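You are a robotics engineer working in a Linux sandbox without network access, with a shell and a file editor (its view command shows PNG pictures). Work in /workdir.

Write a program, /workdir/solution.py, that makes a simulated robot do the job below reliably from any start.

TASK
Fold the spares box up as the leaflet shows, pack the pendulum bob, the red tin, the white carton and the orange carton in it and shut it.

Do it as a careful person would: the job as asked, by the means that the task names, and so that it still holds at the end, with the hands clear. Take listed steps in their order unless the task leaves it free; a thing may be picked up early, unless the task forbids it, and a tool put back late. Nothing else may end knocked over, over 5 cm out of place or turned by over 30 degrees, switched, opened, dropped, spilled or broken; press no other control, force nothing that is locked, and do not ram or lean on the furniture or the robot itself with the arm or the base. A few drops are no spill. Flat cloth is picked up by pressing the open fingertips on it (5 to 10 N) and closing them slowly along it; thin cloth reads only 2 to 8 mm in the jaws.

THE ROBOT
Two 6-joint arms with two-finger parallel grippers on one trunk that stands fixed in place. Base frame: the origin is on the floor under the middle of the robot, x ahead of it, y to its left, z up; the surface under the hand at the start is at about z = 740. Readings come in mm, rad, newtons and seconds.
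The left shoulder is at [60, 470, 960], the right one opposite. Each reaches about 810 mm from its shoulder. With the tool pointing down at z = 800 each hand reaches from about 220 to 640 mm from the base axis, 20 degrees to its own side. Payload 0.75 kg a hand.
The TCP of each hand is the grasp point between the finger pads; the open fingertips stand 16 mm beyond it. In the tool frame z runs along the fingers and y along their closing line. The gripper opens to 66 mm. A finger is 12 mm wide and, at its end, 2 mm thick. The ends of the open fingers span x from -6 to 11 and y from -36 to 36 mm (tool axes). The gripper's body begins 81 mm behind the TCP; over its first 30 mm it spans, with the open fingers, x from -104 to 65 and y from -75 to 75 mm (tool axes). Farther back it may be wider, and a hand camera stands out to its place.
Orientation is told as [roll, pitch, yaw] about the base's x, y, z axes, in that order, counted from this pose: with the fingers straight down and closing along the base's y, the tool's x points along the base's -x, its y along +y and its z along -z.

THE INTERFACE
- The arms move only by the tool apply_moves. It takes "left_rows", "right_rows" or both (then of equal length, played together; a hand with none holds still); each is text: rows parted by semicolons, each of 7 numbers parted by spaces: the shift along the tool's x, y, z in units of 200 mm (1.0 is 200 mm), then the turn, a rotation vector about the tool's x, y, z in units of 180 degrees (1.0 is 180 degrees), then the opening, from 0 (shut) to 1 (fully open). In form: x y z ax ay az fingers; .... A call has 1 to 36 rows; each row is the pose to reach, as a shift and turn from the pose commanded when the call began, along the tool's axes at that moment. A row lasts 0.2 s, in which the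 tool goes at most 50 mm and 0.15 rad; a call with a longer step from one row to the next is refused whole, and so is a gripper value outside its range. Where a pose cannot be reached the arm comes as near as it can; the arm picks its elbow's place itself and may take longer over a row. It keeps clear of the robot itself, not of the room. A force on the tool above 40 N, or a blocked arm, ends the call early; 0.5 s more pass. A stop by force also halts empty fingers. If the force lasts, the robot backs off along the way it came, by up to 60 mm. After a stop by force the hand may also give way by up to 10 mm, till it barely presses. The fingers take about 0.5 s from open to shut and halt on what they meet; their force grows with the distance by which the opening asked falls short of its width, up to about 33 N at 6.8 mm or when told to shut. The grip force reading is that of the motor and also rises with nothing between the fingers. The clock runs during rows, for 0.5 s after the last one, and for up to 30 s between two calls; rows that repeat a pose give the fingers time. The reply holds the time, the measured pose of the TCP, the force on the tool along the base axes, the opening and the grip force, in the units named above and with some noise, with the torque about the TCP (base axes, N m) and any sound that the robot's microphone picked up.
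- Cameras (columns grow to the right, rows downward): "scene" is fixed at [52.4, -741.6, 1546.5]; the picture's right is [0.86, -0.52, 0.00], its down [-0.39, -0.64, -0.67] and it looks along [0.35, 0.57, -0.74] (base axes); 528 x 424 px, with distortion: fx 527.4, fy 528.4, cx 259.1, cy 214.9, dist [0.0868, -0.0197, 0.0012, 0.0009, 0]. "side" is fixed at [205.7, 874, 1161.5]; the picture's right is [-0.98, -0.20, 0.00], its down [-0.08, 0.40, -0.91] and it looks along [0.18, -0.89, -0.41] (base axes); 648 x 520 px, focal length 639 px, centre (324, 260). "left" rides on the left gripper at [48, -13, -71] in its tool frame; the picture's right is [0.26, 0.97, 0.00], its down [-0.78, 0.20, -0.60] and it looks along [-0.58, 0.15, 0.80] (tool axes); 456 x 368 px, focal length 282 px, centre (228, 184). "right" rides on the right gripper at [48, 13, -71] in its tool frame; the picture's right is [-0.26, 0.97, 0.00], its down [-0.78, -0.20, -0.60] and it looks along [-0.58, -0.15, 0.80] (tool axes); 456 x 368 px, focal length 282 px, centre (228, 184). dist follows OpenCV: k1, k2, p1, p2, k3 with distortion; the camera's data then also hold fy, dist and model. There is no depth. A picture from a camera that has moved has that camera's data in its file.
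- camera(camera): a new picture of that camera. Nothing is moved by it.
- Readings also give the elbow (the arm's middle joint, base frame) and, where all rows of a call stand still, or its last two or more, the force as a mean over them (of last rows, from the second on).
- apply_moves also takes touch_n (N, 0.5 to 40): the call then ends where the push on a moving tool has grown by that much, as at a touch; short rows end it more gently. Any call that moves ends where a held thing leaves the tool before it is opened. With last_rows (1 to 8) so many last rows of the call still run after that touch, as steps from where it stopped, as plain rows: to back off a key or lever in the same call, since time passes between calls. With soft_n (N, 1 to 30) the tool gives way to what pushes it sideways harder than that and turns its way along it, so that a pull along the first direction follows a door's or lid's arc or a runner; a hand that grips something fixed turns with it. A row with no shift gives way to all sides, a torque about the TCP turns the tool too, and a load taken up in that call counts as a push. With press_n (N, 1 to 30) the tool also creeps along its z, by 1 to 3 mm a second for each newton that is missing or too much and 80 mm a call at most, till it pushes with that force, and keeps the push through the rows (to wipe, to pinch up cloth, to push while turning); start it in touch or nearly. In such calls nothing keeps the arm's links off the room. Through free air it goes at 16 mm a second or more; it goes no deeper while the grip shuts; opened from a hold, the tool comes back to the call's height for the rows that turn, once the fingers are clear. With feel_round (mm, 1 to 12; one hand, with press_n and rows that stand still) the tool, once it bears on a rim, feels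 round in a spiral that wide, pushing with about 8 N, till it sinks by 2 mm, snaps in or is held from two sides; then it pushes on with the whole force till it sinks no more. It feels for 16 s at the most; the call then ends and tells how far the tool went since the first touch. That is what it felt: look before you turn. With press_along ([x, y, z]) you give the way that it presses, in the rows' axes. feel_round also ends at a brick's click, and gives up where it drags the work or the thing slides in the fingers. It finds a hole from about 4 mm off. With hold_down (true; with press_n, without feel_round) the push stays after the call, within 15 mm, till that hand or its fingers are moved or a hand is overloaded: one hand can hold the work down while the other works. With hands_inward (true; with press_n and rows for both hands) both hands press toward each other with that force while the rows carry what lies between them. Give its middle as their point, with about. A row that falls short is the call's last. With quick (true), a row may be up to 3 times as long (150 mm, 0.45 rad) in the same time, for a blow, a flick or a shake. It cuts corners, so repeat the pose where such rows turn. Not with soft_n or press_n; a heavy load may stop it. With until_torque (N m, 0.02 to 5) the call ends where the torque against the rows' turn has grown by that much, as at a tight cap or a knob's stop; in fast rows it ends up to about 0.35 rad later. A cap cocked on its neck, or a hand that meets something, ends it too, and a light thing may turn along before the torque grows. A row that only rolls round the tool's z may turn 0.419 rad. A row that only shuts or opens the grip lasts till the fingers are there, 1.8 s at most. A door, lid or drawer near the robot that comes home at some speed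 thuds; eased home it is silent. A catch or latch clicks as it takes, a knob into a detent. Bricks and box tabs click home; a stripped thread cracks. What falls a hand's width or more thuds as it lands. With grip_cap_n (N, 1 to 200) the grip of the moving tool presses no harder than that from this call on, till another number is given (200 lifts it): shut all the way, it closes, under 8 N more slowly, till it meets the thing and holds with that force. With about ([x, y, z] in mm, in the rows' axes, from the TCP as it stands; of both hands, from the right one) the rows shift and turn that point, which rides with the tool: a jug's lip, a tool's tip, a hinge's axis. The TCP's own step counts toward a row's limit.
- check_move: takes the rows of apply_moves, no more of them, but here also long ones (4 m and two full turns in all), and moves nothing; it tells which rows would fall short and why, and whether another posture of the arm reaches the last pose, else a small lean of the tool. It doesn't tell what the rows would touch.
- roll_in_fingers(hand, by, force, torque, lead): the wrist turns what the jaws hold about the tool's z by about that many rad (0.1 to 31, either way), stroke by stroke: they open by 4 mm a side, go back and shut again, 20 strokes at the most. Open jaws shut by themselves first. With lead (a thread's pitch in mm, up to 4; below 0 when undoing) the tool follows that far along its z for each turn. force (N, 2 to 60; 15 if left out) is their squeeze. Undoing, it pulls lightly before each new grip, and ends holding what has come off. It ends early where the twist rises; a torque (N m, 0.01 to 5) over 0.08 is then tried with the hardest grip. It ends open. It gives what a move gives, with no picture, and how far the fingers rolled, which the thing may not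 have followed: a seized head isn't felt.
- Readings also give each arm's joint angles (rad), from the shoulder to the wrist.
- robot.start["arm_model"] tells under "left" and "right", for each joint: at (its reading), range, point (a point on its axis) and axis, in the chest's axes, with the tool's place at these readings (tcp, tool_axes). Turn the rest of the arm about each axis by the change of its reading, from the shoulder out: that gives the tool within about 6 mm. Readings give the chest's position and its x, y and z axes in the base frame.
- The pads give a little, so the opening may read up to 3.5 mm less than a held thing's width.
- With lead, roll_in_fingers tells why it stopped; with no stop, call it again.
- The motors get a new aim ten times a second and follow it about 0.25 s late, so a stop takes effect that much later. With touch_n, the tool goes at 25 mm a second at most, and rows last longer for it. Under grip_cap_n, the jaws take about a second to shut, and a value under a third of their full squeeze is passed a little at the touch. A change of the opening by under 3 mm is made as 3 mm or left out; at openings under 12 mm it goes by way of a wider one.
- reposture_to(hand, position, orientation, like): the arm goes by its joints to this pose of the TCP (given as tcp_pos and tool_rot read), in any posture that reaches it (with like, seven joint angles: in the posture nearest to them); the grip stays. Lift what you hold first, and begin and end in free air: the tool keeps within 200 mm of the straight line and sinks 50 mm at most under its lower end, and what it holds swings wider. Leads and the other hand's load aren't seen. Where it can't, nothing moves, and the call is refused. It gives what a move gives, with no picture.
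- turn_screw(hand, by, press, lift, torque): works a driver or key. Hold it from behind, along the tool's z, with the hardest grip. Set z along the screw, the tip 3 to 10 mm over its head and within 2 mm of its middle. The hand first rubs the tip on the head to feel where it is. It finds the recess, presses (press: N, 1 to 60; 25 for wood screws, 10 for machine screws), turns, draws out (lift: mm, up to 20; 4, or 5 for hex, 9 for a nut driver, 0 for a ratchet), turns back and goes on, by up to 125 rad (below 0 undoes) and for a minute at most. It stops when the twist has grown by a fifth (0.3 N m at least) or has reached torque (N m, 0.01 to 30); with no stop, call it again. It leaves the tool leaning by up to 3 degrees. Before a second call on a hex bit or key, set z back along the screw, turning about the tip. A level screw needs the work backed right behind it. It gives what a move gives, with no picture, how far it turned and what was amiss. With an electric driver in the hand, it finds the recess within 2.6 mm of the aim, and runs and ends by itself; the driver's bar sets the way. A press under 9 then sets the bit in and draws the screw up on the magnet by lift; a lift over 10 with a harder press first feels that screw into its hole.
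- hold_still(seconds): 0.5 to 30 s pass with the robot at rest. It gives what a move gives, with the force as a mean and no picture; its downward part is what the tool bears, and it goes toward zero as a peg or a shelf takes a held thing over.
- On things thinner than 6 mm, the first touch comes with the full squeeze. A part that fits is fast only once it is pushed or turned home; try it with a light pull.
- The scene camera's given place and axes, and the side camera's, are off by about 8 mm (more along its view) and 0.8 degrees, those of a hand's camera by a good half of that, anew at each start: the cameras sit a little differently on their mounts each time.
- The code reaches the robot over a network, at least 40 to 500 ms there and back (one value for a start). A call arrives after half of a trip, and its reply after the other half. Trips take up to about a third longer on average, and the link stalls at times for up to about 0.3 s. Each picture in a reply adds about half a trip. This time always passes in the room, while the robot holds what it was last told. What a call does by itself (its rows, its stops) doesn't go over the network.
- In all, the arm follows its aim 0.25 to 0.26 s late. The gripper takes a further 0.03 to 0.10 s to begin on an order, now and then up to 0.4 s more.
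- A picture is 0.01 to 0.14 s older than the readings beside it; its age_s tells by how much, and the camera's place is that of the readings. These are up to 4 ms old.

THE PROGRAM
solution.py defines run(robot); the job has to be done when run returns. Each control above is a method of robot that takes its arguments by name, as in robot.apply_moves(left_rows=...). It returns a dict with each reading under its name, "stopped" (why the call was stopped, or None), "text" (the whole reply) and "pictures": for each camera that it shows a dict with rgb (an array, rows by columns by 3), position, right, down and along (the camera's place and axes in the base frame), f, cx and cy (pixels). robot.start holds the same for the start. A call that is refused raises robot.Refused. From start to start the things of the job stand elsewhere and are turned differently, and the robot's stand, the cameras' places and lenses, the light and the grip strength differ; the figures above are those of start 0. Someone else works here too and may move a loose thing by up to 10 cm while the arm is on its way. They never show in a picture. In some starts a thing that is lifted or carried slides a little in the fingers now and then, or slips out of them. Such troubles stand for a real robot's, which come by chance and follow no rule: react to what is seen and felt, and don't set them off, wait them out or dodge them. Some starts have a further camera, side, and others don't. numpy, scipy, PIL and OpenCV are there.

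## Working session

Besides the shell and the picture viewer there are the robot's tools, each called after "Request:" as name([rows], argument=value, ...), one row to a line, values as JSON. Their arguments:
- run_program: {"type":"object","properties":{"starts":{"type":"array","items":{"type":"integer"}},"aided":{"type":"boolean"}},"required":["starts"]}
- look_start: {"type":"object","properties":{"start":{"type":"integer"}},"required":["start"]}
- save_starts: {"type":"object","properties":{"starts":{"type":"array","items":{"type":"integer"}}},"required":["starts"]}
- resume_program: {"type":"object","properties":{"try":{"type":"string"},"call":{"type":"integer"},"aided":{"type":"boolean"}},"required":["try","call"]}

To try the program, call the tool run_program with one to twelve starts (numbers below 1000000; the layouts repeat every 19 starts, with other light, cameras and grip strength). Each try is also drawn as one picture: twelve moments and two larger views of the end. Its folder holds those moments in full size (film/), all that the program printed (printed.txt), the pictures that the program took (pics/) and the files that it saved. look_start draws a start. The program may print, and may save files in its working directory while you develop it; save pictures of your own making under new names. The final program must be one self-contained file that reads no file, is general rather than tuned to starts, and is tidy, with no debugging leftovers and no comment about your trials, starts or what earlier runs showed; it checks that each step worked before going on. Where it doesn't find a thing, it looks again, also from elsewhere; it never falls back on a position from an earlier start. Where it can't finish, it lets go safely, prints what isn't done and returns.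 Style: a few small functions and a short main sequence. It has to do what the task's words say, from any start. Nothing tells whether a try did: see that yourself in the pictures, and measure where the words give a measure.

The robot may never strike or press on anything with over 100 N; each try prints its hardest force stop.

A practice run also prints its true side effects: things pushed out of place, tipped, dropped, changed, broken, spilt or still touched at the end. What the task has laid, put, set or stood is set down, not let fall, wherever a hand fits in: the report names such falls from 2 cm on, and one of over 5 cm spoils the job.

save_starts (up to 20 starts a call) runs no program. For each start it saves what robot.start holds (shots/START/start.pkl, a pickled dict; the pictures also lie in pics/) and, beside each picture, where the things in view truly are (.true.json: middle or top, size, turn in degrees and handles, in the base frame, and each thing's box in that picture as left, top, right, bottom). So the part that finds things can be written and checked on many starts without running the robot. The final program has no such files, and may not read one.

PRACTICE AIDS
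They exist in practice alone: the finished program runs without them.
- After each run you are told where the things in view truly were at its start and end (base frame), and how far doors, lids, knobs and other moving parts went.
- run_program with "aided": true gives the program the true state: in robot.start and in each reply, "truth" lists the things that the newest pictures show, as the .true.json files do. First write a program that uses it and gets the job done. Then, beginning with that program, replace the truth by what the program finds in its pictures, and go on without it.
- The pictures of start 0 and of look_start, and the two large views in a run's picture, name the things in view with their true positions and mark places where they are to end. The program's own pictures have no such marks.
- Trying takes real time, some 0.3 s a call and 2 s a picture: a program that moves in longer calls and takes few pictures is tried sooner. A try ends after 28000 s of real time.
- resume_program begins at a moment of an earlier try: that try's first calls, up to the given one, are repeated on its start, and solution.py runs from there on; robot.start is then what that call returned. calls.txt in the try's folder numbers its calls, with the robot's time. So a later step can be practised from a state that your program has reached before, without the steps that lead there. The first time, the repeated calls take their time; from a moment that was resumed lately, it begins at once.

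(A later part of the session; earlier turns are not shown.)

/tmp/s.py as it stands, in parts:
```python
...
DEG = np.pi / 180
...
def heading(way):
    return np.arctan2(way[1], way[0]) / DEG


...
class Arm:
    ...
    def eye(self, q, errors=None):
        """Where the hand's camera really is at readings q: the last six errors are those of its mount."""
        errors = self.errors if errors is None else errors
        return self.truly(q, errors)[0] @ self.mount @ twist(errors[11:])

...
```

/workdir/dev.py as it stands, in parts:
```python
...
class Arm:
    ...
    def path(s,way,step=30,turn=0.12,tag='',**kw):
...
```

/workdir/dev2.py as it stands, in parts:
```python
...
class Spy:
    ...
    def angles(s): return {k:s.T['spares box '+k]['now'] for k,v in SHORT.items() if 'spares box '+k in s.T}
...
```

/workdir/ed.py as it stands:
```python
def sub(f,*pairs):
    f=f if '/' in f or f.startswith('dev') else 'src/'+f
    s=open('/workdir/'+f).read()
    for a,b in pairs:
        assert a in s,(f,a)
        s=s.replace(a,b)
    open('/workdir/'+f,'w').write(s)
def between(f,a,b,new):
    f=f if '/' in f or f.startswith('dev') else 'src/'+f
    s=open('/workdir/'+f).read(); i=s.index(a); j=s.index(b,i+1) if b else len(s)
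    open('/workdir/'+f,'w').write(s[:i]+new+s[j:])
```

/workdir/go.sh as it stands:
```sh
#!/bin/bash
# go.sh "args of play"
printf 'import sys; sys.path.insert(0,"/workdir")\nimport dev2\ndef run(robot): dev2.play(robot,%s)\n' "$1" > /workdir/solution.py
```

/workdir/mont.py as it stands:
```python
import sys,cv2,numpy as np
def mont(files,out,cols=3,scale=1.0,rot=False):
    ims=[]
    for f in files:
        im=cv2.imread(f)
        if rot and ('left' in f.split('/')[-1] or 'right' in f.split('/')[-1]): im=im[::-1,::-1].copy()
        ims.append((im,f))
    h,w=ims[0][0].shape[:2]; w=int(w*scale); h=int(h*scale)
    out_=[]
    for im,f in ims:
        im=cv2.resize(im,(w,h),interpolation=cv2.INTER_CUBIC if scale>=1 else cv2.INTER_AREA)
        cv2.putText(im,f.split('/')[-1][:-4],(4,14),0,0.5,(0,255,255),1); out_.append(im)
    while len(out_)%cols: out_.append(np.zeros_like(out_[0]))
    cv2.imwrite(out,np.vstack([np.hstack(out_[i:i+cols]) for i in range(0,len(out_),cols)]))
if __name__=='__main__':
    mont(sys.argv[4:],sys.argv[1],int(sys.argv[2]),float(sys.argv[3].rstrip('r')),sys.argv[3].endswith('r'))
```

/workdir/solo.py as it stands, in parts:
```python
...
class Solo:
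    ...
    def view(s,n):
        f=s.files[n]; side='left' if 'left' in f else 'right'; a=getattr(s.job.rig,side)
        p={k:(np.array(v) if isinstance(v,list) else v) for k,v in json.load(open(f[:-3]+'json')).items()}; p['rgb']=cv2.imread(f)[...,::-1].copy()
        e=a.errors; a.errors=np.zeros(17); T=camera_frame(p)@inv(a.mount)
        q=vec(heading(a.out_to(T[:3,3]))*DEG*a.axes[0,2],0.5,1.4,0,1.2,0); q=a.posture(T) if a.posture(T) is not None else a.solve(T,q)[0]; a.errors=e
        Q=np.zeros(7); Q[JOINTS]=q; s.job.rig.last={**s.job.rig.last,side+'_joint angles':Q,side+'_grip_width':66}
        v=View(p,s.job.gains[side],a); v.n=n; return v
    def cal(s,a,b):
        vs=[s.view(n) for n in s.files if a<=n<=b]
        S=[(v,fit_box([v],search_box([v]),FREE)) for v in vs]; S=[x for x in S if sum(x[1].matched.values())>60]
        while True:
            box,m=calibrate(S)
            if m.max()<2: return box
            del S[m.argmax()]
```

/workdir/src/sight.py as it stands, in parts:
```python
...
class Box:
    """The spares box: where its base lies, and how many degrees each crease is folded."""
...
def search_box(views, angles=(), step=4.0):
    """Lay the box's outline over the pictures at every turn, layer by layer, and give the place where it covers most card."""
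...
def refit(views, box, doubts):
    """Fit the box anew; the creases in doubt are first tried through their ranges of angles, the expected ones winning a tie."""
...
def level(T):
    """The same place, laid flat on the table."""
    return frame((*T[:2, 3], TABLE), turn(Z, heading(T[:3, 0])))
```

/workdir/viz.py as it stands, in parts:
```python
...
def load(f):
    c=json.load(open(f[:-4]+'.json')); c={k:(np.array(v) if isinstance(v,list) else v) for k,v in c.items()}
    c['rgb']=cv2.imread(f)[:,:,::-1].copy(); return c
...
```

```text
truly, at the start (base frame, mm): spares box middle [322.0, -224.0, 741.0], turned 172.0 degrees; pendulum bob middle [443.0, 155.0, 749.0], turned -95.0 degrees; spares box inside top [322.0, -226.0, 743.0], turned 172.0 degrees; red tin middle [434.0, 32.0, 749.0], turned 100.0 degrees; white carton middle [341.0, 229.0, 749.0], turned -121.0 degrees; orange carton middle [530.0, 36.0, 750.0], turned 83.0 degrees; spares box inner wall middle [344.0, -59.0, 741.0], turned to -0.0 degrees (shut 90.0, open 0.0); pendulum spider middle [452.0, 280.0, 765.0], turned -92.0 degrees; spares box wall top middle [340.0, -86.0, 741.0], turned to -0.0 degrees (shut 90.0, open 0.0); spares box front wall middle [336.0, -114.0, 741.0], turned to -0.0 degrees (shut 90.0, open 0.0); spares box right front ear middle [227.0, -98.0, 741.0], turned to -0.0 degrees (shut 90.0, open 0.0); spares box left front ear middle [447.0, -127.0, 741.0], turned to -0.0 degrees (shut 90.0, open 0.0); spares box right side middle [212.0, -210.0, 741.0], turned to -0.0 degrees (shut 90.0, open 0.0); spares box left side middle [432.0, -239.0, 741.0], turned to 0.0 degrees (shut 90.0, open 0.0); spares box back wall middle [307.0, -334.0, 741.0], turned to -0.0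 degrees (shut 90.0, open 0.0); spares box right back ear middle [197.0, -319.0, 741.0], turned to 0.0 degrees (shut 90.0, open 0.0)
truly, at the end (base frame, mm): spares box middle [366.0, 52.0, 741.0], turned -178.0 degrees; pendulum bob middle [333.0, 85.0, 752.0], turned 179.0 degrees; spares box inside top [366.0, 50.0, 743.0], turned -178.0 degrees; red tin middle [399.0, 92.0, 752.0], turned 110.0 degrees; white carton middle [409.0, 18.0, 752.0], turned -87.0 degrees; orange carton middle [337.0, 9.0, 753.0], turned 92.0 degrees; yellow carton middle [310.0, -685.0, 750.0], turned -10.0 degrees; pendulum spider middle [452.0, 280.0, 765.0], turned -92.0 degrees; green carton middle [450.0, -690.0, 749.0], turned 7.0 degrees; hour two tile middle [510.0, 520.0, 745.0], turned -95.0 degrees; spares box wall top middle [363.0, 136.0, 791.0], turned to 90.0 degrees (shut 90.0, open 0.0); spares box front wall middle [363.0, 139.0, 766.0], turned to 89.4 degrees (shut 90.0, open 0.0); spares box right front ear middle [306.0, 134.0, 766.0], turned to 89.6 degrees (shut 90.0, open 0.0); spares box lid flap middle [364.0, 127.0, 774.0], turned to 88.1 degrees (shut 90.0, open 0.0); spares box inner wall middle [363.0, 132.0, 766.0], turned to 89.2 degrees (shut 90.0, open 0.0); spares box left front ear middle [421.0, 137.0, 766.0], turned to 89.6 degrees (shut 90.0, open 0.0)
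truly, parts that move: spares box inner wall turns from 90 (shut) to 0 (open) degrees: -0 at the start, -0 to 109.6 on the way, 89.2 at the end; spares box wall top turns from 90 (shut) to 0 (open) degrees: -0 at the start, -0.3 to 109.9 on the way, 90 at the end; spares box front wall turns from 90 (shut) to 0 (open) degrees: -0 at the start, -0.5 to 90.6 on the way, 89.4 at the end; spares box right front ear turns from 90 (shut) to 0 (open) degrees: -0 at the start, -8.4 to 151.8 on the way, 89.6 at the end; spares box left front ear turns from 90 (shut) to 0 (open) degrees: -0 at the start, -6.1 to 150.8 on the way, 89.6 at the end; spares box right side turns from 90 (shut) to 0 (open) degrees: -0 at the start, -0 to 138.6 on the way, 89.6 at the end; spares box left side turns from 90 (shut) to 0 (open) degrees: 0 at the start, 0 to 137.5 on the way, 89.6 at the end; spares box back wall turns from 90 (shut) to 0 (open) degrees: -0 at the start, -0.3 to 90.5 on the way, 87.3 at the end
The box is folded, packed and shut.

start 235: the program ran to its end; ended at 1991 s after 824 calls; force stops 0; side effects: none; picture: runs/123_start235/film.png
truly, at the start (base frame, mm): spares box middle [303.0, -228.0, 741.0], turned 157.0 degrees; pendulum bob middle [244.0, 44.0, 749.0], turned -139.0 degrees; spares box inside top [302.0, -230.0, 743.0], turned 157.0 degrees; red tin middle [601.0, 104.0, 749.0], turned -89.0 degrees; white carton middle [240.0, 269.0, 749.0], turned 116.0 degrees; orange carton middle [409.0, 41.0, 750.0], turned -79.0 degrees; spares box front wall middle [347.0, -126.0, 741.0], turned to -0.0 degrees (shut 90.0, open 0.0); spares box left front ear middle [449.0, -169.0, 741.0], turned to -0.0 degrees (shut 90.0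, open 0.0); spares box left side middle [405.0, -272.0, 741.0], turned to -0.0 degrees (shut 90.0, open 0.0); spares box wall top middle [358.0, -100.0, 741.0], turned to -0.0 degrees (shut 90.0, open 0.0); spares box inner wall middle [368.0, -75.0, 741.0], turned to -0.0 degrees (shut 90.0, open 0.0); spares box right front ear middle [245.0, -82.0, 741.0], turned to -0.0 degrees (shut 90.0, open 0.0); spares box right side middle [201.0, -185.0, 741.0], turned to 0.0 degrees (shut 90.0, open 0.0); pendulum spider middle [402.0, 330.0, 765.0], turned -92.0 degrees; spares box back wall middle [259.0, -331.0, 741.0], turned to -0.0 degrees (shut 90.0, open 0.0); spares box left back ear middle [362.0, -374.0, 741.0], turned to 0.0 degrees (shut 90.0, open 0.0)
truly, at the end (base frame, mm): spares box middle [343.0, 69.0, 741.0], turned 174.0 degrees; pendulum bob middle [311.0, 114.0, 752.0], turned 172.0 degrees; spares box inside top [343.0, 67.0, 743.0], turned 174.0 degrees; red tin middle [382.0, 114.0, 752.0], turned -131.0 degrees; white carton middle [383.0, 39.0, 752.0], turned 84.0 degrees; orange carton middle [308.0, 34.0, 753.0], turned -95.0 degrees; pendulum spider middle [402.0, 330.0, 765.0], turned -92.0 degrees; yellow carton middle [260.0, -635.0, 750.0], turned -10.0 degrees; green carton middle [400.0, -640.0, 749.0], turned 7.0 degrees; spares box wall top middle [351.0, 152.0, 791.0], turned to 89.7 degrees (shut 90.0, open 0.0); spares box right front ear middle [294.0, 158.0, 766.0], turned to 89.6 degrees (shut 90.0, open 0.0); hour two tile middle [460.0, 570.0, 745.0], turned -95.0 degrees; spares box front wall middle [352.0, 155.0, 766.0], turned to 89.4 degrees (shut 90.0, open 0.0); spares box inner wall middle [351.0, 148.0, 766.0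], turned to 89.5 degrees (shut 90.0, open 0.0); spares box lid flap middle [351.0, 145.0, 765.0], turned to 87.9 degrees (shut 90.0, open 0.0); gilt bezel ring middle [570.0, 395.0, 748.0], turned -90.0 degrees
truly, parts that move: spares box front wall turns from 90 (shut) to 0 (open) degrees: -0 at the start, -0.4 to 91.2 on the way, 89.4 at the end; spares box left front ear turns from 90 (shut) to 0 (open) degrees: -0 at the start, -12.8 to 158.8 on the way, 89.6 at the end; spares box left side turns from 90 (shut) to 0 (open) degrees: -0 at the start, -0 to 140.7 on the way, 89.5 at the end; spares box wall top turns from 90 (shut) to 0 (open) degrees: -0 at the start, -0.3 to 106.5 on the way, 89.7 at the end; spares box inner wall turns from 90 (shut) to 0 (open) degrees: -0 at the start, -0 to 109.4 on the way, 89.5 at the end; spares box right front ear turns from 90 (shut) to 0 (open) degrees: -0 at the start, -7.1 to 150.9 on the way, 89.6 at the end; spares box right side turns from 90 (shut) to 0 (open) degrees: 0 at the start, 0 to 138 on the way, 89.5 at the end; spares box back wall turns from 90 (shut) to 0 (open) degrees: -0 at the start, -0.3 to 90.5 on the way, 89.6 at the end
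The box is folded, packed and shut.

start 236: the program ran to its end; ended at 2044 s after 806 calls; force stops 0; side effects: none; picture: runs/123_start236/film.png
truly, at the start (base frame, mm): spares box middle [399.0, -339.0, 741.0], turned -151.0 degrees; pendulum bob middle [384.0, 22.0, 749.0], turned 1.0 degrees; spares box inside top [400.0, -340.0, 743.0], turned -151.0 degrees; red tin middle [521.0, 104.0, 749.0], turned -15.0 degrees; white carton middle [464.0, 318.0, 749.0], turned -97.0 degrees; orange carton middle [542.0, -63.0, 750.0], turned -20.0 degrees; spares box front wall middle [345.0, -241.0, 741.0], turned to -0.0 degrees (shut 90.0, open 0.0); spares box wall top middle [332.0, -217.0, 741.0], turned to -0.0 degrees (shut 90.0, open 0.0); spares box inner wall middle [319.0, -193.0, 741.0], turned to 0.0 degrees (shut 90.0, open 0.0); spares box right front ear middle [247.0, -293.0, 741.0], turned to -0.0 degrees (shut 90.0, open 0.0); spares box left front ear middle [442.0, -187.0, 741.0], turned to -0.0 degrees (shut 90.0, open 0.0); spares box right side middle [301.0, -392.0, 741.0], turned to 0.0 degrees (shut 90.0, open 0.0); spares box left side middle [496.0, -286.0, 741.0], turned to 0.0 degrees (shut 90.0, open 0.0); pendulum spider middle [502.0, 230.0, 765.0], turned -92.0 degrees; spares box back wall middle [452.0, -437.0, 741.0], turned to -0.0 degrees (shut 90.0, open 0.0); spares box right back ear middle [354.0, -489.0, 741.0], turned to 0.0 degrees (shut 90.0, open 0.0)
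truly, at the end (base frame, mm): spares box middle [354.0, 52.0, 741.0], turned -178.0 degrees; pendulum bob middle [318.0, 85.0, 752.0], turned 6.0 degrees; spares box inside top [354.0, 50.0, 743.0], turned -178.0 degrees; red tin middle [384.0, 90.0, 752.0], turned -9.0 degrees; white carton middle [398.0, 26.0, 752.0], turned -88.0 degrees; orange carton middle [323.0, 1.0, 753.0], turned -88.0 degrees; yellow carton middle [360.0, -735.0, 750.0], turned -10.0 degrees; spares box wall top middle [351.0, 135.0, 790.0], turned to 91.8 degrees (shut 90.0, open 0.0); pendulum spider middle [502.0, 230.0, 765.0], turned -92.0 degrees; spares box front wall middle [351.0, 138.0, 766.0], turned to 89.4 degrees (shut 90.0, open 0.0); hour two tile middle [560.0, 470.0, 745.0], turned -95.0 degrees; spares box right front ear middle [294.0, 133.0, 766.0], turned to 89.6 degrees (shut 90.0, open 0.0); spares box inner wall middle [351.0, 131.0, 766.0], turned to 87.4 degrees (shut 90.0, open 0.0); spares box lid flap middle [351.0, 127.0, 768.0], turned to 86.3 degrees (shut 90.0, open 0.0); spares box left front ear middle [409.0, 136.0, 766.0], turned to 89.6 degrees (shut 90.0, open 0.0); green carton middle [500.0, -740.0, 749.0], turned 7.0 degrees
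truly, parts that move: spares box front wall turns from 90 (shut) to 0 (open) degrees: -0 at the start, -0.3 to 91 on the way, 89.4 at the end; spares box wall top turns from 90 (shut) to 0 (open) degrees: -0 at the start, -0 to 110.8 on the way, 91.8 at the end; spares box inner wall turns from 90 (shut) to 0 (open) degrees: 0 at the start, 0 to 108.5 on the way, 87.4 at the end; spares box right front ear turns from 90 (shut) to 0 (open) degrees: -0 at the start, -5.9 to 151.9 on the way, 89.6 at the end; spares box left front ear turns from 90 (shut) to 0 (open) degrees: -0 at the start, -5.2 to 160.2 on the way, 89.6 at the end; spares box right side turns from 90 (shut) to 0 (open) degrees: 0 at the start, 0 to 137.4 on the way, 89.6 at the end; spares box left side turns from 90 (shut) to 0 (open) degrees: 0 at the start, 0 to 137.1 on the way, 89.6 at the end; spares box back wall turns from 90 (shut) to 0 (open) degrees: -0 at the start, -0.2 to 90.5 on the way, 87.4 at the end
The box is folded, packed and shut.

start 237: the program ran to its end; ended at 1907 s after 790 calls; force stops 0; side effects: none; picture: runs/123_start237/film.png
truly, at the start (base frame, mm): spares box middle [470.0, -302.0, 741.0], turned 166.0 degrees; pendulum bob middle [610.0, -37.0, 749.0], turned 49.0 degrees; spares box inside top [470.0, -304.0, 743.0], turned 166.0 degrees; red tin middle [394.0, -55.0, 749.0], turned -34.0 degrees; white carton middle [310.0, 267.0, 749.0], turned 104.0 degrees; orange carton middle [503.0, 55.0, 750.0], turned 85.0 degrees; spares box right side middle [362.0, -276.0, 741.0], turned to 0.0 degrees (shut 90.0, open 0.0); spares box right back ear middle [336.0, -384.0, 741.0], turned to 0.0 degrees (shut 90.0, open 0.0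); spares box right front ear middle [389.0, -167.0, 741.0], turned to -0.0 degrees (shut 90.0, open 0.0); spares box back wall middle [444.0, -411.0, 741.0], turned to -0.0 degrees (shut 90.0, open 0.0); pendulum spider middle [502.0, 230.0, 765.0], turned -92.0 degrees; spares box front wall middle [496.0, -194.0, 741.0], turned to -0.0 degrees (shut 90.0, open 0.0); spares box wall top middle [503.0, -167.0, 741.0], turned to -0.0 degrees (shut 90.0, open 0.0); spares box right lid wing middle [320.0, -493.0, 741.0], turned to 0.0 degrees (shut 90.0, open 0.0); spares box inner wall middle [509.0, -140.0, 741.0], turned to 0.0 degrees (shut 90.0, open 0.0); spares box lid middle [419.0, -514.0, 741.0], turned to 0.0 degrees (shut 90.0, open 0.0)
truly, at the end (base frame, mm): spares box middle [371.0, 45.0, 741.0], turned -177.0 degrees; pendulum bob middle [336.0, 78.0, 752.0], turned 2.0 degrees; spares box inside top [371.0, 43.0, 743.0], turned -177.0 degrees; red tin middle [403.0, 86.0, 752.0], turned -5.0 degrees; white carton middle [414.0, 14.0, 752.0], turned 93.0 degrees; orange carton middle [339.0, 0.0, 753.0], turned 93.0 degrees; yellow carton middle [360.0, -735.0, 750.0], turned -10.0 degrees; pendulum spider middle [502.0, 230.0, 765.0], turned -92.0 degrees; spares box wall top middle [367.0, 128.0, 791.0], turned to 84.8 degrees (shut 90.0, open 0.0); hour two tile middle [560.0, 470.0, 745.0], turned -95.0 degrees; spares box front wall middle [367.0, 132.0, 766.0], turned to 89.4 degrees (shut 90.0, open 0.0); spares box right front ear middle [310.0, 126.0, 766.0], turned to 89.6 degrees (shut 90.0, open 0.0); spares box inner wall middle [367.0, 125.0, 767.0], turned to 94.4 degrees (shut 90.0, open 0.0); spares box lid flap middle [367.0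, 120.0, 764.0], turned to 85.0 degrees (shut 90.0, open 0.0); spares box left front ear middle [424.0, 131.0, 766.0], turned to 89.6 degrees (shut 90.0, open 0.0); green carton middle [500.0, -740.0, 749.0], turned 7.0 degrees
truly, parts that move: spares box right side turns from 90 (shut) to 0 (open) degrees: 0 at the start, 0 to 138.5 on the way, 89.7 at the end; spares box right back ear turns from 90 (shut) to 0 (open) degrees: 0 at the start, -8.3 to 152.6 on the way, 89.4 at the end; spares box right front ear turns from 90 (shut) to 0 (open) degrees: -0 at the start, -8.3 to 151.3 on the way, 89.6 at the end; spares box back wall turns from 90 (shut) to 0 (open) degrees: -0 at the start, -0.5 to 90.6 on the way, 87.6 at the end; spares box front wall turns from 90 (shut) to 0 (open) degrees: -0 at the start, -0.8 to 91.6 on the way, 89.4 at the end; spares box wall top turns from 90 (shut) to 0 (open) degrees: -0 at the start, -0 to 108.2 on the way, 84.8 at the end; spares box right lid wing turns from 90 (shut) to 0 (open) degrees: 0 at the start, 0 to 152.3 on the way, 87.9 at the end; spares box inner wall turns from 90 (shut) to 0 (open) degrees: 0 at the start, 0 to 109.1 on the way, 94.4 at the end
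The box is folded, packed and shut.

start 238: the program ran to its end; ended at 2235 s after 899 calls; force stops 0; side effects: none; picture: runs/123_start238/film.png
truly, at the start (base frame, mm): spares box middle [402.0, -394.0, 741.0], turned 145.0 degrees; pendulum bob middle [571.0, -166.0, 749.0], turned 122.0 degrees; spares box inside top [401.0, -395.0, 743.0], turned 145.0 degrees; red tin middle [492.0, -24.0, 749.0], turned 122.0 degrees; white carton middle [352.0, 233.0, 749.0], turned 93.0 degrees; orange carton middle [323.0, 72.0, 750.0], turned -86.0 degrees; spares box right side middle [311.0, -330.0, 741.0], turned to 0.0 degrees (shut 90.0, open 0.0); spares box right front ear middle [376.0, -238.0, 741.0], turned to -0.0 degrees (shut 90.0, open 0.0); spares box front wall middle [466.0, -303.0, 741.0], turned to -0.0 degrees (shut 90.0, open 0.0); spares box wall top middle [482.0, -280.0, 741.0], turned to -0.0 degrees (shut 90.0, open 0.0); spares box inner wall middle [498.0, -258.0, 741.0], turned to -0.0 degrees (shut 90.0, open 0.0); spares box right back ear middle [247.0, -420.0, 741.0], turned to 0.0 degrees (shut 90.0, open 0.0); pendulum spider middle [452.0, 180.0, 765.0], turned -92.0 degrees; spares box back wall middle [337.0, -485.0, 741.0], turned to -0.0 degrees (shut 90.0, open 0.0); spares box left side middle [492.0, -458.0, 741.0], turned to 0.0 degrees (shut 90.0, open 0.0); spares box left front ear middle [557.0, -366.0, 741.0], turned to -0.0 degrees (shut 90.0, open 0.0)
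truly, at the end (base frame, mm): spares box middle [367.0, 56.0, 741.0], turned -177.0 degrees; pendulum bob middle [332.0, 86.0, 752.0], turned -172.0 degrees; spares box inside top [367.0, 54.0, 743.0], turned -177.0 degrees; red tin middle [401.0, 100.0, 752.0], turned 155.0 degrees; white carton middle [408.0, 24.0, 752.0], turned 93.0 degrees; orange carton middle [337.0, 11.0, 753.0], turned -87.0 degrees; hour two tile middle [510.0, 420.0, 745.0], turned -95.0 degrees; hour one tile middle [510.0, 505.0, 745.0], turned -71.0 degrees; yellow carton middle [310.0, -785.0, 750.0], turned -10.0 degrees; spares box wall top middle [363.0, 139.0, 790.0], turned to 91.0 degrees (shut 90.0, open 0.0); spares box front wall middle [362.0, 143.0, 766.0], turned to 89.4 degrees (shut 90.0, open 0.0); spares box right front ear middle [305.0, 136.0, 766.0], turned to 89.6 degrees (shut 90.0, open 0.0); pendulum spider middle [452.0, 180.0, 765.0], turned -92.0 degrees; spares box inner wall middle [363.0, 135.0, 766.0], turned to 88.2 degrees (shut 90.0, open 0.0); spares box lid flap middle [363.0, 131.0, 772.0], turned to 87.5 degrees (shut 90.0, open 0.0); spares box left front ear middle [420.0, 142.0, 766.0], turned to 89.6 degrees (shut 90.0, open 0.0)
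truly, parts that move: spares box right side turns from 90 (shut) to 0 (open) degrees: 0 at the start, 0 to 139.5 on the way, 89.5 at the end; spares box right front ear turns from 90 (shut) to 0 (open) degrees: -0 at the start, -10.3 to 151.2 on the way, 89.6 at the end; spares box front wall turns from 90 (shut) to 0 (open) degrees: -0 at the start, -0.7 to 90.6 on the way, 89.4 at the end; spares box wall top turns from 90 (shut) to 0 (open) degrees: -0 at the start, -0.1 to 113.1 on the way, 91 at the end; spares box inner wall turns from 90 (shut) to 0 (open) degrees: -0 at the start, -0 to 108.2 on the way, 88.2 at the end; spares box right back ear turns from 90 (shut) to 0 (open) degrees: 0 at the start, -10.2 to 153.4 on the way, 89.4 at the end; spares box back wall turns from 90 (shut) to 0 (open) degrees: -0 at the start, -0.2 to 90.6 on the way, 87.3 at the end; spares box left side turns from 90 (shut) to 0 (open) degrees: 0 at the start, 0 to 140.5 on the way, 89.5 at the end
The box is folded, packed and shut.

start 239: the program ran to its end; ended at 2048 s after 826 calls; force stops 0; side effects: none; picture: runs/123_start239/film.png
truly, at the start (base frame, mm): spares box middle [325.0, -242.0, 741.0], turned -178.0 degrees; pendulum bob middle [333.0, 78.0, 749.0], turned 158.0 degrees; spares box inside top [325.0, -244.0, 743.0], turned -178.0 degrees; red tin middle [331.0, 164.0, 749.0], turned -80.0 degrees; white carton middle [322.0, 282.0, 749.0], turned 166.0 degrees; orange carton middle [532.0, -14.0, 750.0], turned 48.0 degrees; spares box front wall middle [322.0, -131.0, 741.0], turned to -0.0 degrees (shut 90.0, open 0.0); spares box wall top middle [321.0, -103.0, 741.0], turned to -0.0 degrees (shut 90.0, open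 0.0); spares box inner wall middle [320.0, -76.0, 741.0], turned to 0.0 degrees (shut 90.0, open 0.0); spares box right front ear middle [211.0, -133.0, 741.0], turned to -0.0 degrees (shut 90.0, open 0.0); spares box left front ear middle [433.0, -126.0, 741.0], turned to -0.0 degrees (shut 90.0, open 0.0); spares box right side middle [214.0, -246.0, 741.0], turned to 0.0 degrees (shut 90.0, open 0.0); spares box left side middle [436.0, -239.0, 741.0], turned to 0.0 degrees (shut 90.0, open 0.0); spares box back wall middle [329.0, -354.0, 741.0], turned to -0.0 degrees (shut 90.0, open 0.0); spares box right back ear middle [218.0, -357.0, 741.0], turned to 0.0 degrees (shut 90.0, open 0.0); spares box left back ear middle [440.0, -350.0, 741.0], turned to 0.0 degrees (shut 90.0, open 0.0)
truly, at the end (base frame, mm): spares box middle [367.0, 38.0, 741.0], turned 179.0 degrees; pendulum bob middle [333.0, 73.0, 752.0], turned 179.0 degrees; spares box inside top [367.0, 37.0, 743.0], turned 179.0 degrees; red tin middle [405.0, 74.0, 752.0], turned -65.0 degrees; white carton middle [407.0, 4.0, 752.0], turned 88.0 degrees; orange carton middle [337.0, -1.0, 753.0], turned 88.0 degrees; pendulum spider middle [402.0, 330.0, 765.0], turned -92.0 degrees; yellow carton middle [260.0, -635.0, 750.0], turned -10.0 degrees; green carton middle [400.0, -640.0, 749.0], turned 7.0 degrees; hour two tile middle [460.0, 570.0, 745.0], turned -95.0 degrees; gilt bezel ring middle [570.0, 395.0, 748.0], turned -90.0 degrees; spares box wall top middle [369.0, 122.0, 791.0], turned to 87.8 degrees (shut 90.0, open 0.0); spares box right front ear middle [312.0, 123.0, 766.0], turned to 89.6 degrees (shut 90.0, open 0.0); spares box front wall middle [369.0, 125.0, 766.0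], turned to 89.4 degrees (shut 90.0, open 0.0); spares box inner wall middle [369.0, 118.0, 767.0], turned to 91.3 degrees (shut 90.0, open 0.0); spares box lid flap middle [369.0, 113.0, 766.0], turned to 85.8 degrees (shut 90.0, open 0.0)
truly, parts that move: spares box front wall turns from 90 (shut) to 0 (open) degrees: -0 at the start, -0.6 to 91.3 on the way, 89.4 at the end; spares box wall top turns from 90 (shut) to 0 (open) degrees: -0 at the start, -0 to 109.6 on the way, 87.8 at the end; spares box inner wall turns from 90 (shut) to 0 (open) degrees: 0 at the start, 0 to 110 on the way, 91.3 at the end; spares box right front ear turns from 90 (shut) to 0 (open) degrees: -0 at the start, -12.8 to 153.4 on the way, 89.6 at the end; spares box left front ear turns from 90 (shut) to 0 (open) degrees: -0 at the start, -13.7 to 155.2 on the way, 89.6 at the end; spares box right side turns from 90 (shut) to 0 (open) degrees: 0 at the start, 0 to 140.7 on the way, 89.6 at the end; spares box left side turns from 90 (shut) to 0 (open) degrees: 0 at the start, 0 to 141.1 on the way, 89.6 at the end; spares box back wall turns from 90 (shut) to 0 (open) degrees: -0 at the start, -0.3 to 90.5 on the way, 87.5 at the end
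The box is folded, packed and shut.
```

View /workdir/runs/123_start233/film.png

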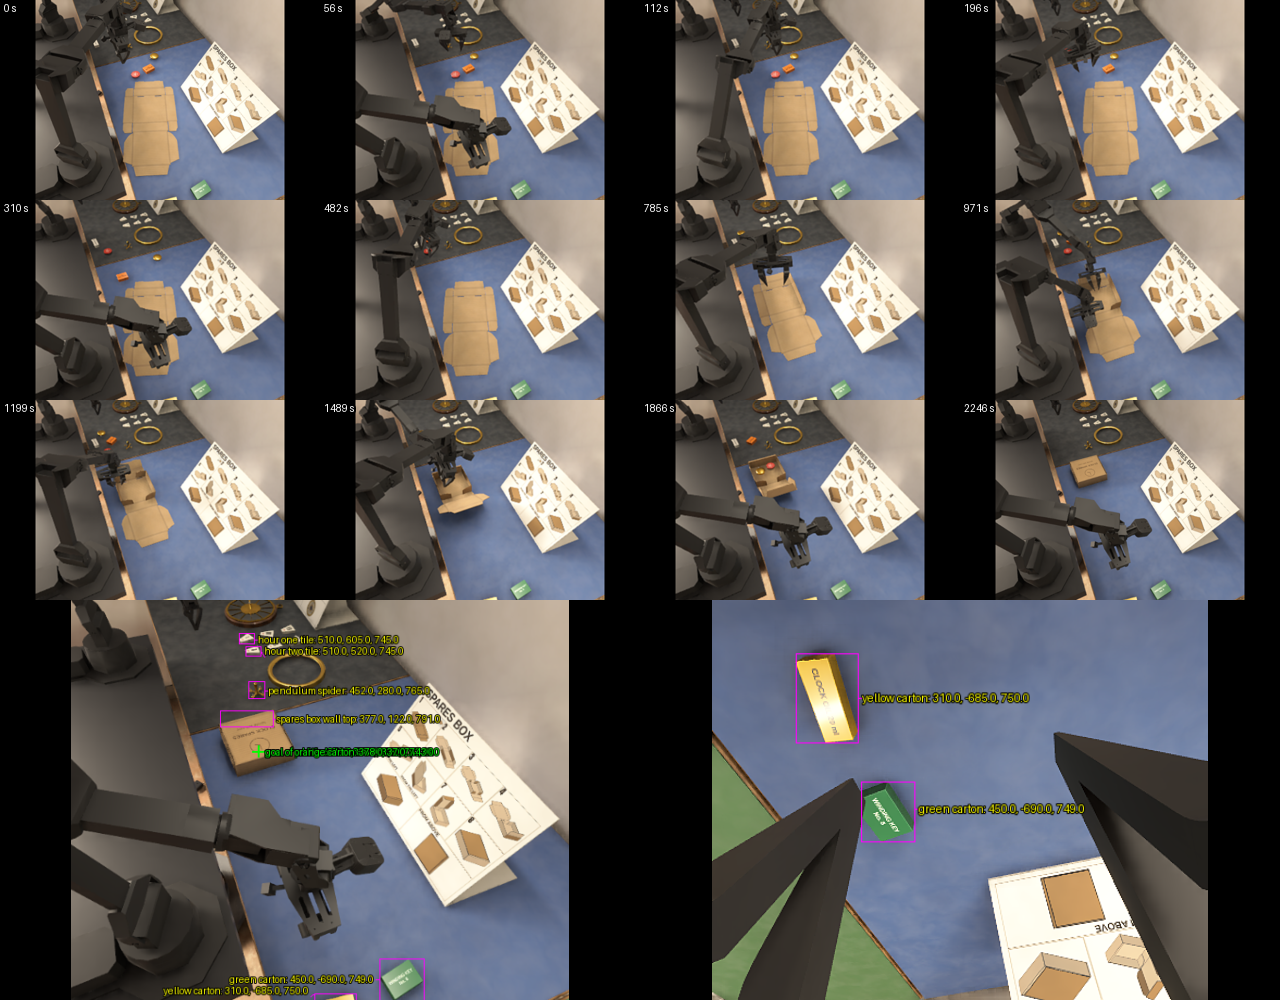

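```bash
cd /workdir; ls runs/123_start229/pics/*.png | tail -24 | xargs -n1 basename | tr '\n' ' '; tail -125 runs/123_start229/calls.txt | awk '{printf "%s:%s:%s ", $1,$2,substr($4,1,3)}'; python3 mont.py v/a.png 4 0.85r $(ls runs/123_start229/pics/*.png | tail -16); ls runs/123_start229/ runs/123_start229/film
```

```text
801_left.png 803_left.png 805_left.png 807_left.png 809_left.png 811_left.png 813_left.png 815_left.png 823_left.png 825_left.png 827_left.png 830_right.png 832_right.png 846_right.png 848_right.png 877_right.png 879_right.png 907_right.png 909_right.png 938_right.png 940_right.png 969_right.png 971_right.png 999_right.png 812:2061.4:cam 813:2064.7:app 814:2064.9:cam 815:2069.9:app 816:2073.6:app 817:2076.2:app 818:2082.0:app 819:2084.0:app 820:2085.3:app 821:2086.6:app 822:2088.0:app 823:2088.9:app 824:2090.3:app 825:2091.6:app 826:2092.9:app 827:2094.3:app 828:2095.2:app 829:2096.8:app 830:2100.0:app 831:2102.4:app 832:2105.6:app 833:2109.0:app 834:2110.3:app 835:2111.5:app 836:2112.4:app 837:2123.2:hol 838:2124.7:app 839:2126.1:app 840:2129.3:app 841:2134.5:app 842:2134.8:cam 843:2138.0:app 844:2138.3:cam 845:2143.5:app 846:2147.4:app 847:2149.9:app 848:2155.7:app 849:2157.6:app 850:2159.2:app 851:2160.6:app 852:2161.9:app 853:2162.9:app 854:2164.3:app 855:2165.7:app 856:2167.0:app 857:2168.3:app 858:2169.2:app 859:2170.8:app 860:2174.1:app 861:2176.4:app 862:2179.5:app 863:2182.9:app 864:2184.2:app 865:2185.4:app 866:2186.3:app 867:2197.1:hol 868:2198.6:app 869:2199.9:app 870:2203.1:app 871:2208.1:app 872:2208.3:cam 873:2211.6:app 874:2211.8:cam 875:2217.1:app 876:2220.8:app 877:2223.4:app 878:2229.1:app 879:2231.1:app 880:2232.5:app 881:2233.8:app 882:2235.2:app 883:2236.1:app 884:2237.5:app 885:2238.8:app 886:2240.2:app 887:2241.6:app 888:2242.5:app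 889:2244.3:app 890:2247.4:app 891:2249.9:app 892:2253.1:app 893:2256.4:app 894:2257.7:app 895:2258.9:app 896:2259.8:app 897:2270.6:hol 898:2272.1:app 899:2273.4:app 900:2276.4:app 901:2281.5:app 902:2281.8:cam 903:2285.0:app 904:2285.3:cam 905:2290.3:app 906:2294.1:app 907:2296.7:app 908:2302.4:app 909:2304.4:app 910:2305.7:app 911:2307.1:app 912:2308.4:app 913:2309.3:app 914:2310.6:app 915:2312.0:app 916:2313.3:app 917:2314.7:app 918:2315.7:app 919:2317.2:app 920:2320.4:app 921:2322.8:app 922:2325.9:app 923:2329.3:app 924:2330.6:app 925:2331.8:app 926:2332.7:app 927:2343.4:hol 928:2345.0:app 929:2346.4:app 930:2349.4:app 931:2354.6:app 932:2354.9:cam 933:2358.2:app 934:2358.4:cam 935:2360.8:app 936:2362.3:app runs/123_start229/:
calls.txt
film
film.png
pics
printed.txt
solution.py

runs/123_start229/film:
00_0s.png
01_50s.png
02_110s.png
03_200s.png
04_324s.png
05_505s.png
06_833s.png
07_1028s.png
08_1270s.png
09_1563s.png
10_1929s.png
11_2362s.png
```

View /workdir/v/a.png

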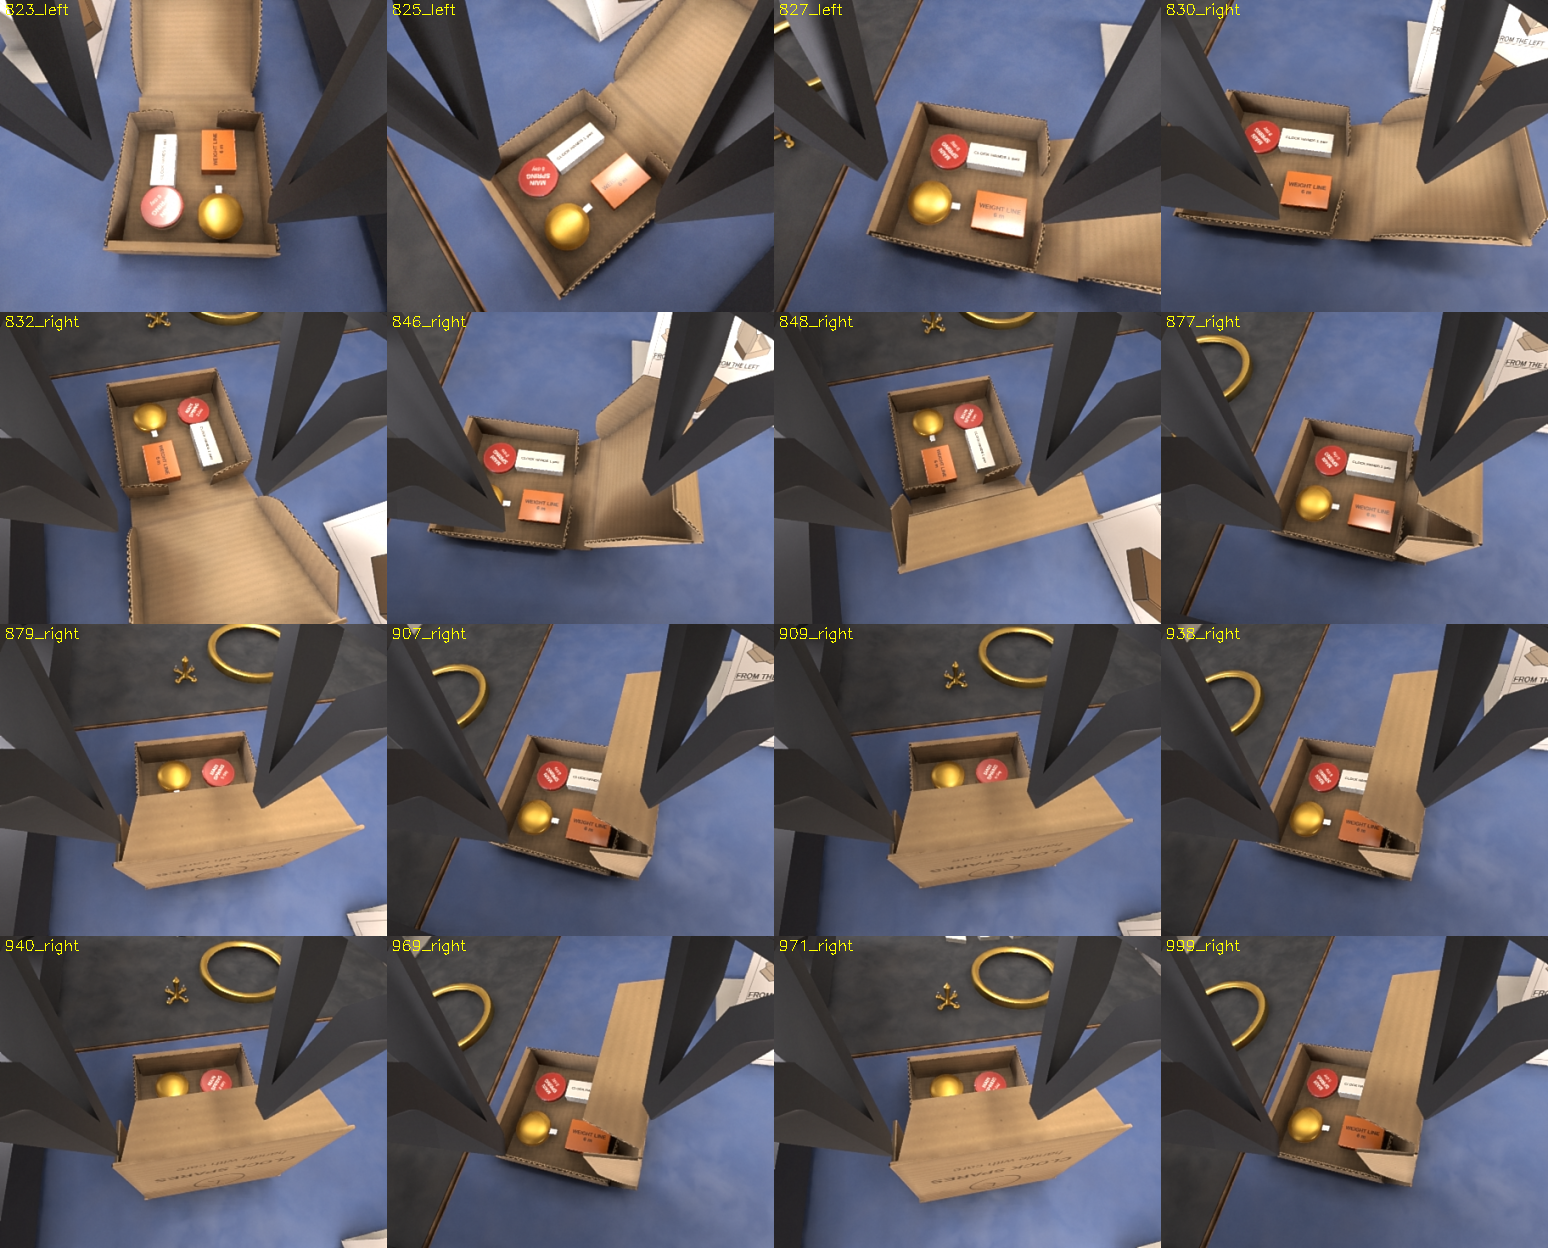

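Request:
save_starts(starts=[228,229,233,234])

```text
shots/228: start.pkl, pics/000_scene.true.json, pics/000_right.true.json, pics/000_left.true.json, pics/000_side.true.json
shots/229: start.pkl, pics/000_scene.true.json, pics/000_right.true.json, pics/000_left.true.json, pics/000_side.true.json
shots/233: start.pkl, pics/000_scene.true.json, pics/000_right.true.json, pics/000_left.true.json, pics/000_side.true.json
shots/234: start.pkl, pics/000_scene.true.json, pics/000_right.true.json, pics/000_left.true.json, pics/000_side.true.json
```

```bash
cd /workdir && cat > mk.py <<'E'
# mk.py run : writes a dev2 state for resuming a self-contained run just before shut
from solo import *
def calls(run): return [l.split()[3] for l in open(f'runs/{run}/calls.txt')]
def state(run):
    S=Solo(run); C=calls(run); cams=[i+1 for i,k in enumerate(C) if k=='camera']
    allp=sorted(int(os.path.basename(f)[:3]) for f in glob.glob(S.dir+'/pics/*.png') if not os.path.basename(f).startswith('000'))
    call_of=dict(zip(allp,cams)); ns=list(S.files); side=[S.files[n].split('_')[-1][0] for n in ns]; s=''.join(side)
    m=list(re.finditer('r{9,}l{7,}',s))[-1]; k=m.start()+len(m[0].rstrip('l'))
    S.cal(ns[k-8],ns[min(k+7,m.end()-1)])
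    last=len(s.rstrip('r'))   # first right view of shut
    ang={**dict.fromkeys(["left side","right side","left front ear","right front ear","front wall"],89.3),"wall top":82,"inner wall":97,"left back ear":80,"right back ear":78,"back wall":25,"lid":12,"left lid wing":88,"right lid wing":88,"lid flap":80}
    vs=[S.view(n) for n in ns[last:last+2]]
    fit=refit(vs,search_box(vs,ang),{'back wall':(10,40),'lid':(0,30)}); box=Box(level(fit.box.T),fit.box.angles)
    call=call_of[ns[last-1]]-1
    print(run,'resume at',call,box.T[:2,3],round(heading(box.T[:3,0]),1),{k:round(a) for k,a in box.angles.items() if 'lid' in k or 'back' in k},S.job.left.errors[:6]/DEG,S.job.right.errors[:6]/DEG)
    st=pickle.load(open(f'shots/{run.split("start")[1]}/start.pkl','rb'))
    pickle.dump(dict(start=st,last=st,T={},box=box.T,angles=box.angles,G=np.eye(4),step=8,abroad=['left'],left=dict(errors=S.job.left.errors),right=dict(errors=S.job.right.errors)),open(f'runs/{run}/state_{call}.pkl','wb'))
if __name__=='__main__':
    for run in sys.argv[1:]: state(run)
E
sleep 5; timeout 400 python3 mk.py 123_start229 123_start233 123_start234
```

```text
123_start229 resume at 766 [410.8  74.1] -17.0 {'left back ear': 80, 'right back ear': 78, 'back wall': 38, 'lid': 17, 'left lid wing': 87, 'right lid wing': 88, 'lid flap': 80} [ 0.2 -0.8 -0.4 -7.5  6.3 -0. ] [ 0.4 -0.6 -0.4 -5.3 -4.3 -0.7]
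123_start233 resume at 736 [418.   52.2] -7.3 {'left back ear': 80, 'right back ear': 78, 'back wall': 28, 'lid': 4, 'left lid wing': 85, 'right lid wing': 96, 'lid flap': 80} [-0.1 -0.5 -0.3  3.9  8.5 -1.2] [-1.2 -0.2 -0.2 -1.8 -2.2  2.5]
123_start234 resume at 770 [362.1  49.2] 1.9 {'left back ear': 80, 'right back ear': 78, 'back wall': 10, 'lid': 28, 'left lid wing': 90, 'right lid wing': 87, 'lid flap': 78} [-0.1 -0.9 -0.4  3.4  9.5 -1. ] [0. 0. 0. 0. 0. 0.]
```

```bash
cd /workdir && python3 - <<'E'
from solo import *
from itertools import groupby
for run in ('123_start229','123_start233','123_start234'):
    S=Solo(run); ns=list(S.files)
    print([(k,len(g),g[0],g[-1]) for k,g in ((k,list(g)) for k,g in groupby(ns,lambda n:S.files[n].split('_')[-1][0])) if len(g)>5])
E
```

```text
[('r', 11, 2, 28), ('l', 12, 32, 60), ('l', 6, 76, 93), ('l', 6, 107, 126), ('l', 6, 140, 158), ('l', 6, 172, 190), ('r', 18, 193, 240), ('l', 8, 244, 258), ('r', 34, 266, 477), ('l', 10, 481, 525), ('l', 14, 539, 608), ('r', 18, 617, 704), ('l', 46, 710, 827), ('r', 13, 830, 999)]
[('r', 11, 2, 28), ('l', 12, 32, 61), ('l', 6, 77, 97), ('l', 6, 112, 127), ('l', 6, 142, 160), ('l', 6, 174, 192), ('l', 6, 205, 223), ('r', 16, 226, 263), ('l', 8, 266, 281), ('r', 30, 290, 470), ('l', 10, 474, 518), ('l', 12, 532, 591), ('r', 16, 600, 679), ('l', 46, 685, 802), ('r', 8, 805, 868)]
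[('r', 11, 2, 28), ('l', 12, 32, 60), ('l', 6, 76, 96), ('l', 6, 111, 130), ('l', 6, 144, 162), ('l', 6, 176, 194), ('l', 6, 207, 225), ('r', 16, 228, 265), ('l', 8, 268, 283), ('r', 32, 287, 492), ('l', 10, 496, 541), ('l', 14, 555, 624), ('r', 16, 633, 712), ('l', 46, 718, 835), ('r', 8, 838, 903)]
```

```bash
cd /workdir && python3 - <<'E'
import ed
ed.sub('./mk.py',("m=list(re.finditer('r{9,}l{7,}',s))[-1]","m=list(re.finditer('r{9,}l{7,}',s))[1]"))
E
timeout 400 python3 mk.py 123_start229 123_start233 123_start234; ./go.sh "until='shut',verbose=('shut',),resume=('123_start229',766),pics=True"
```

```text
123_start229 resume at 766 [367.5  45.1] -1.2 {'left back ear': 80, 'right back ear': 78, 'back wall': 24, 'lid': 7, 'left lid wing': 86, 'right lid wing': 89, 'lid flap': 78} [-0.1  0.  -0.  -0.7  0.6  1. ] [ 1.   0.1 -0.  -3.4 -0.4  1.1]
123_start233 resume at 736 [367.  -18.1] 1.6 {'left back ear': 80, 'right back ear': 78, 'back wall': 29, 'lid': -2, 'left lid wing': 88, 'right lid wing': 88, 'lid flap': 80} [-0.1  0.1  0.1  0.4  0.7 -1.5] [ 0.1  0.  -0.4 -0.9  2.4 -0.6]
123_start234 resume at 770 [368.9  47.7] 1.4 {'left back ear': 81, 'right back ear': 78, 'back wall': 27, 'lid': 8, 'left lid wing': 89, 'right lid wing': 88, 'lid flap': 79} [ 0.6  0.   0.1 -2.1 -0.6  1. ] [ 0.5  0.  -0.3 -1.5 -0.1  0.6]
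```

Request:
resume_program(try="123_start229", call=766, aided=true)

```text
start 229: the program ran to its end; ended at 2080 s after 69 calls; force stops 0; side effects: none; picture: runs/125_start229/film.png
truly, at the start (base frame, mm): spares box middle [284.0, -177.0, 741.0], turned 170.0 degrees; pendulum bob middle [260.0, 118.0, 749.0], turned 139.0 degrees; spares box inside top [284.0, -179.0, 743.0], turned 170.0 degrees; red tin middle [515.0, 25.0, 749.0], turned 68.0 degrees; white carton middle [407.0, 439.0, 749.0], turned -94.0 degrees; orange carton middle [442.0, 173.0, 750.0], turned 11.0 degrees; spares box left side middle [393.0, -197.0, 741.0], turned to 0.0 degrees (shut 90.0, open 0.0); spares box left front ear middle [413.0, -86.0, 741.0], turned to -0.0 degrees (shut 90.0, open 0.0); spares box front wall middle [303.0, -68.0, 741.0], turned to -0.0 degrees (shut 90.0, open 0.0); spares box wall top middle [308.0, -40.0, 741.0], turned to -0.0 degrees (shut 90.0, open 0.0); spares box inner wall middle [313.0, -13.0, 741.0], turned to -0.0 degrees (shut 90.0, open 0.0); spares box left back ear middle [374.0, -306.0, 741.0], turned to 0.0 degrees (shut 90.0, open 0.0); spares box back wall middle [264.0, -287.0, 741.0], turned to -0.0 degrees (shut 90.0, open 0.0); spares box right side middle [174.0, -158.0, 741.0], turned to 0.0 degrees (shut 90.0, open 0.0); spares box right front ear middle [194.0, -47.0, 741.0], turned to -0.0 degrees (shut 90.0, open 0.0); pendulum spider middle [402.0, 330.0, 765.0], turned -92.0 degrees
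truly, at the end (base frame, mm): spares box middle [370.0, 43.0, 741.0], turned 179.0 degrees; pendulum bob middle [338.0, 80.0, 752.0], turned -179.0 degrees; spares box inside top [370.0, 41.0, 743.0], turned 179.0 degrees; red tin middle [408.0, 76.0, 752.0], turned 51.0 degrees; white carton middle [410.0, 12.0, 752.0], turned -91.0 degrees; orange carton middle [337.0, 0.0, 753.0], turned -91.0 degrees; pendulum spider middle [402.0, 330.0, 765.0], turned -92.0 degrees; yellow carton middle [260.0, -635.0, 750.0], turned -10.0 degrees; green carton middle [400.0, -640.0, 749.0], turned 7.0 degrees; hour two tile middle [460.0, 570.0, 745.0], turned -95.0 degrees; gilt bezel ring middle [570.0, 395.0, 748.0], turned -90.0 degrees; spares box wall top middle [372.0, 126.0, 791.0], turned to 85.8 degrees (shut 90.0, open 0.0); spares box right front ear middle [314.0, 127.0, 766.0], turned to 89.6 degrees (shut 90.0, open 0.0); spares box front wall middle [372.0, 130.0, 766.0], turned to 89.4 degrees (shut 90.0, open 0.0); spares box inner wall middle [371.0, 123.0, 767.0], turned to 93.3 degrees (shut 90.0, open 0.0); spares box lid flap middle [371.0, 118.0, 764.0], turned to 86.3 degrees (shut 90.0, open 0.0)
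truly, parts that move: spares box left side turns from 90 (shut) to 0 (open) degrees: 0 at the start, 0 to 139.1 on the way, 89.6 at the end; spares box left front ear turns from 90 (shut) to 0 (open) degrees: -0 at the start, -9.5 to 156.4 on the way, 89.6 at the end; spares box front wall turns from 90 (shut) to 0 (open) degrees: -0 at the start, -0.3 to 90.6 on the way, 89.4 at the end; spares box wall top turns from 90 (shut) to 0 (open) degrees: -0 at the start, -1 to 105.9 on the way, 85.8 at the end; spares box inner wall turns from 90 (shut) to 0 (open) degrees: -0 at the start, -0 to 109.5 on the way, 93.3 at the end; spares box left back ear turns from 90 (shut) to 0 (open) degrees: 0 at the start, -9.5 to 153.3 on the way, 89.5 at the end; spares box back wall turns from 90 (shut) to 0 (open) degrees: -0 at the start, -0.6 to 90.5 on the way, 88.7 at the end; spares box right side turns from 90 (shut) to 0 (open) degrees: 0 at the start, 0 to 139.4 on the way, 89.6 at the end
```

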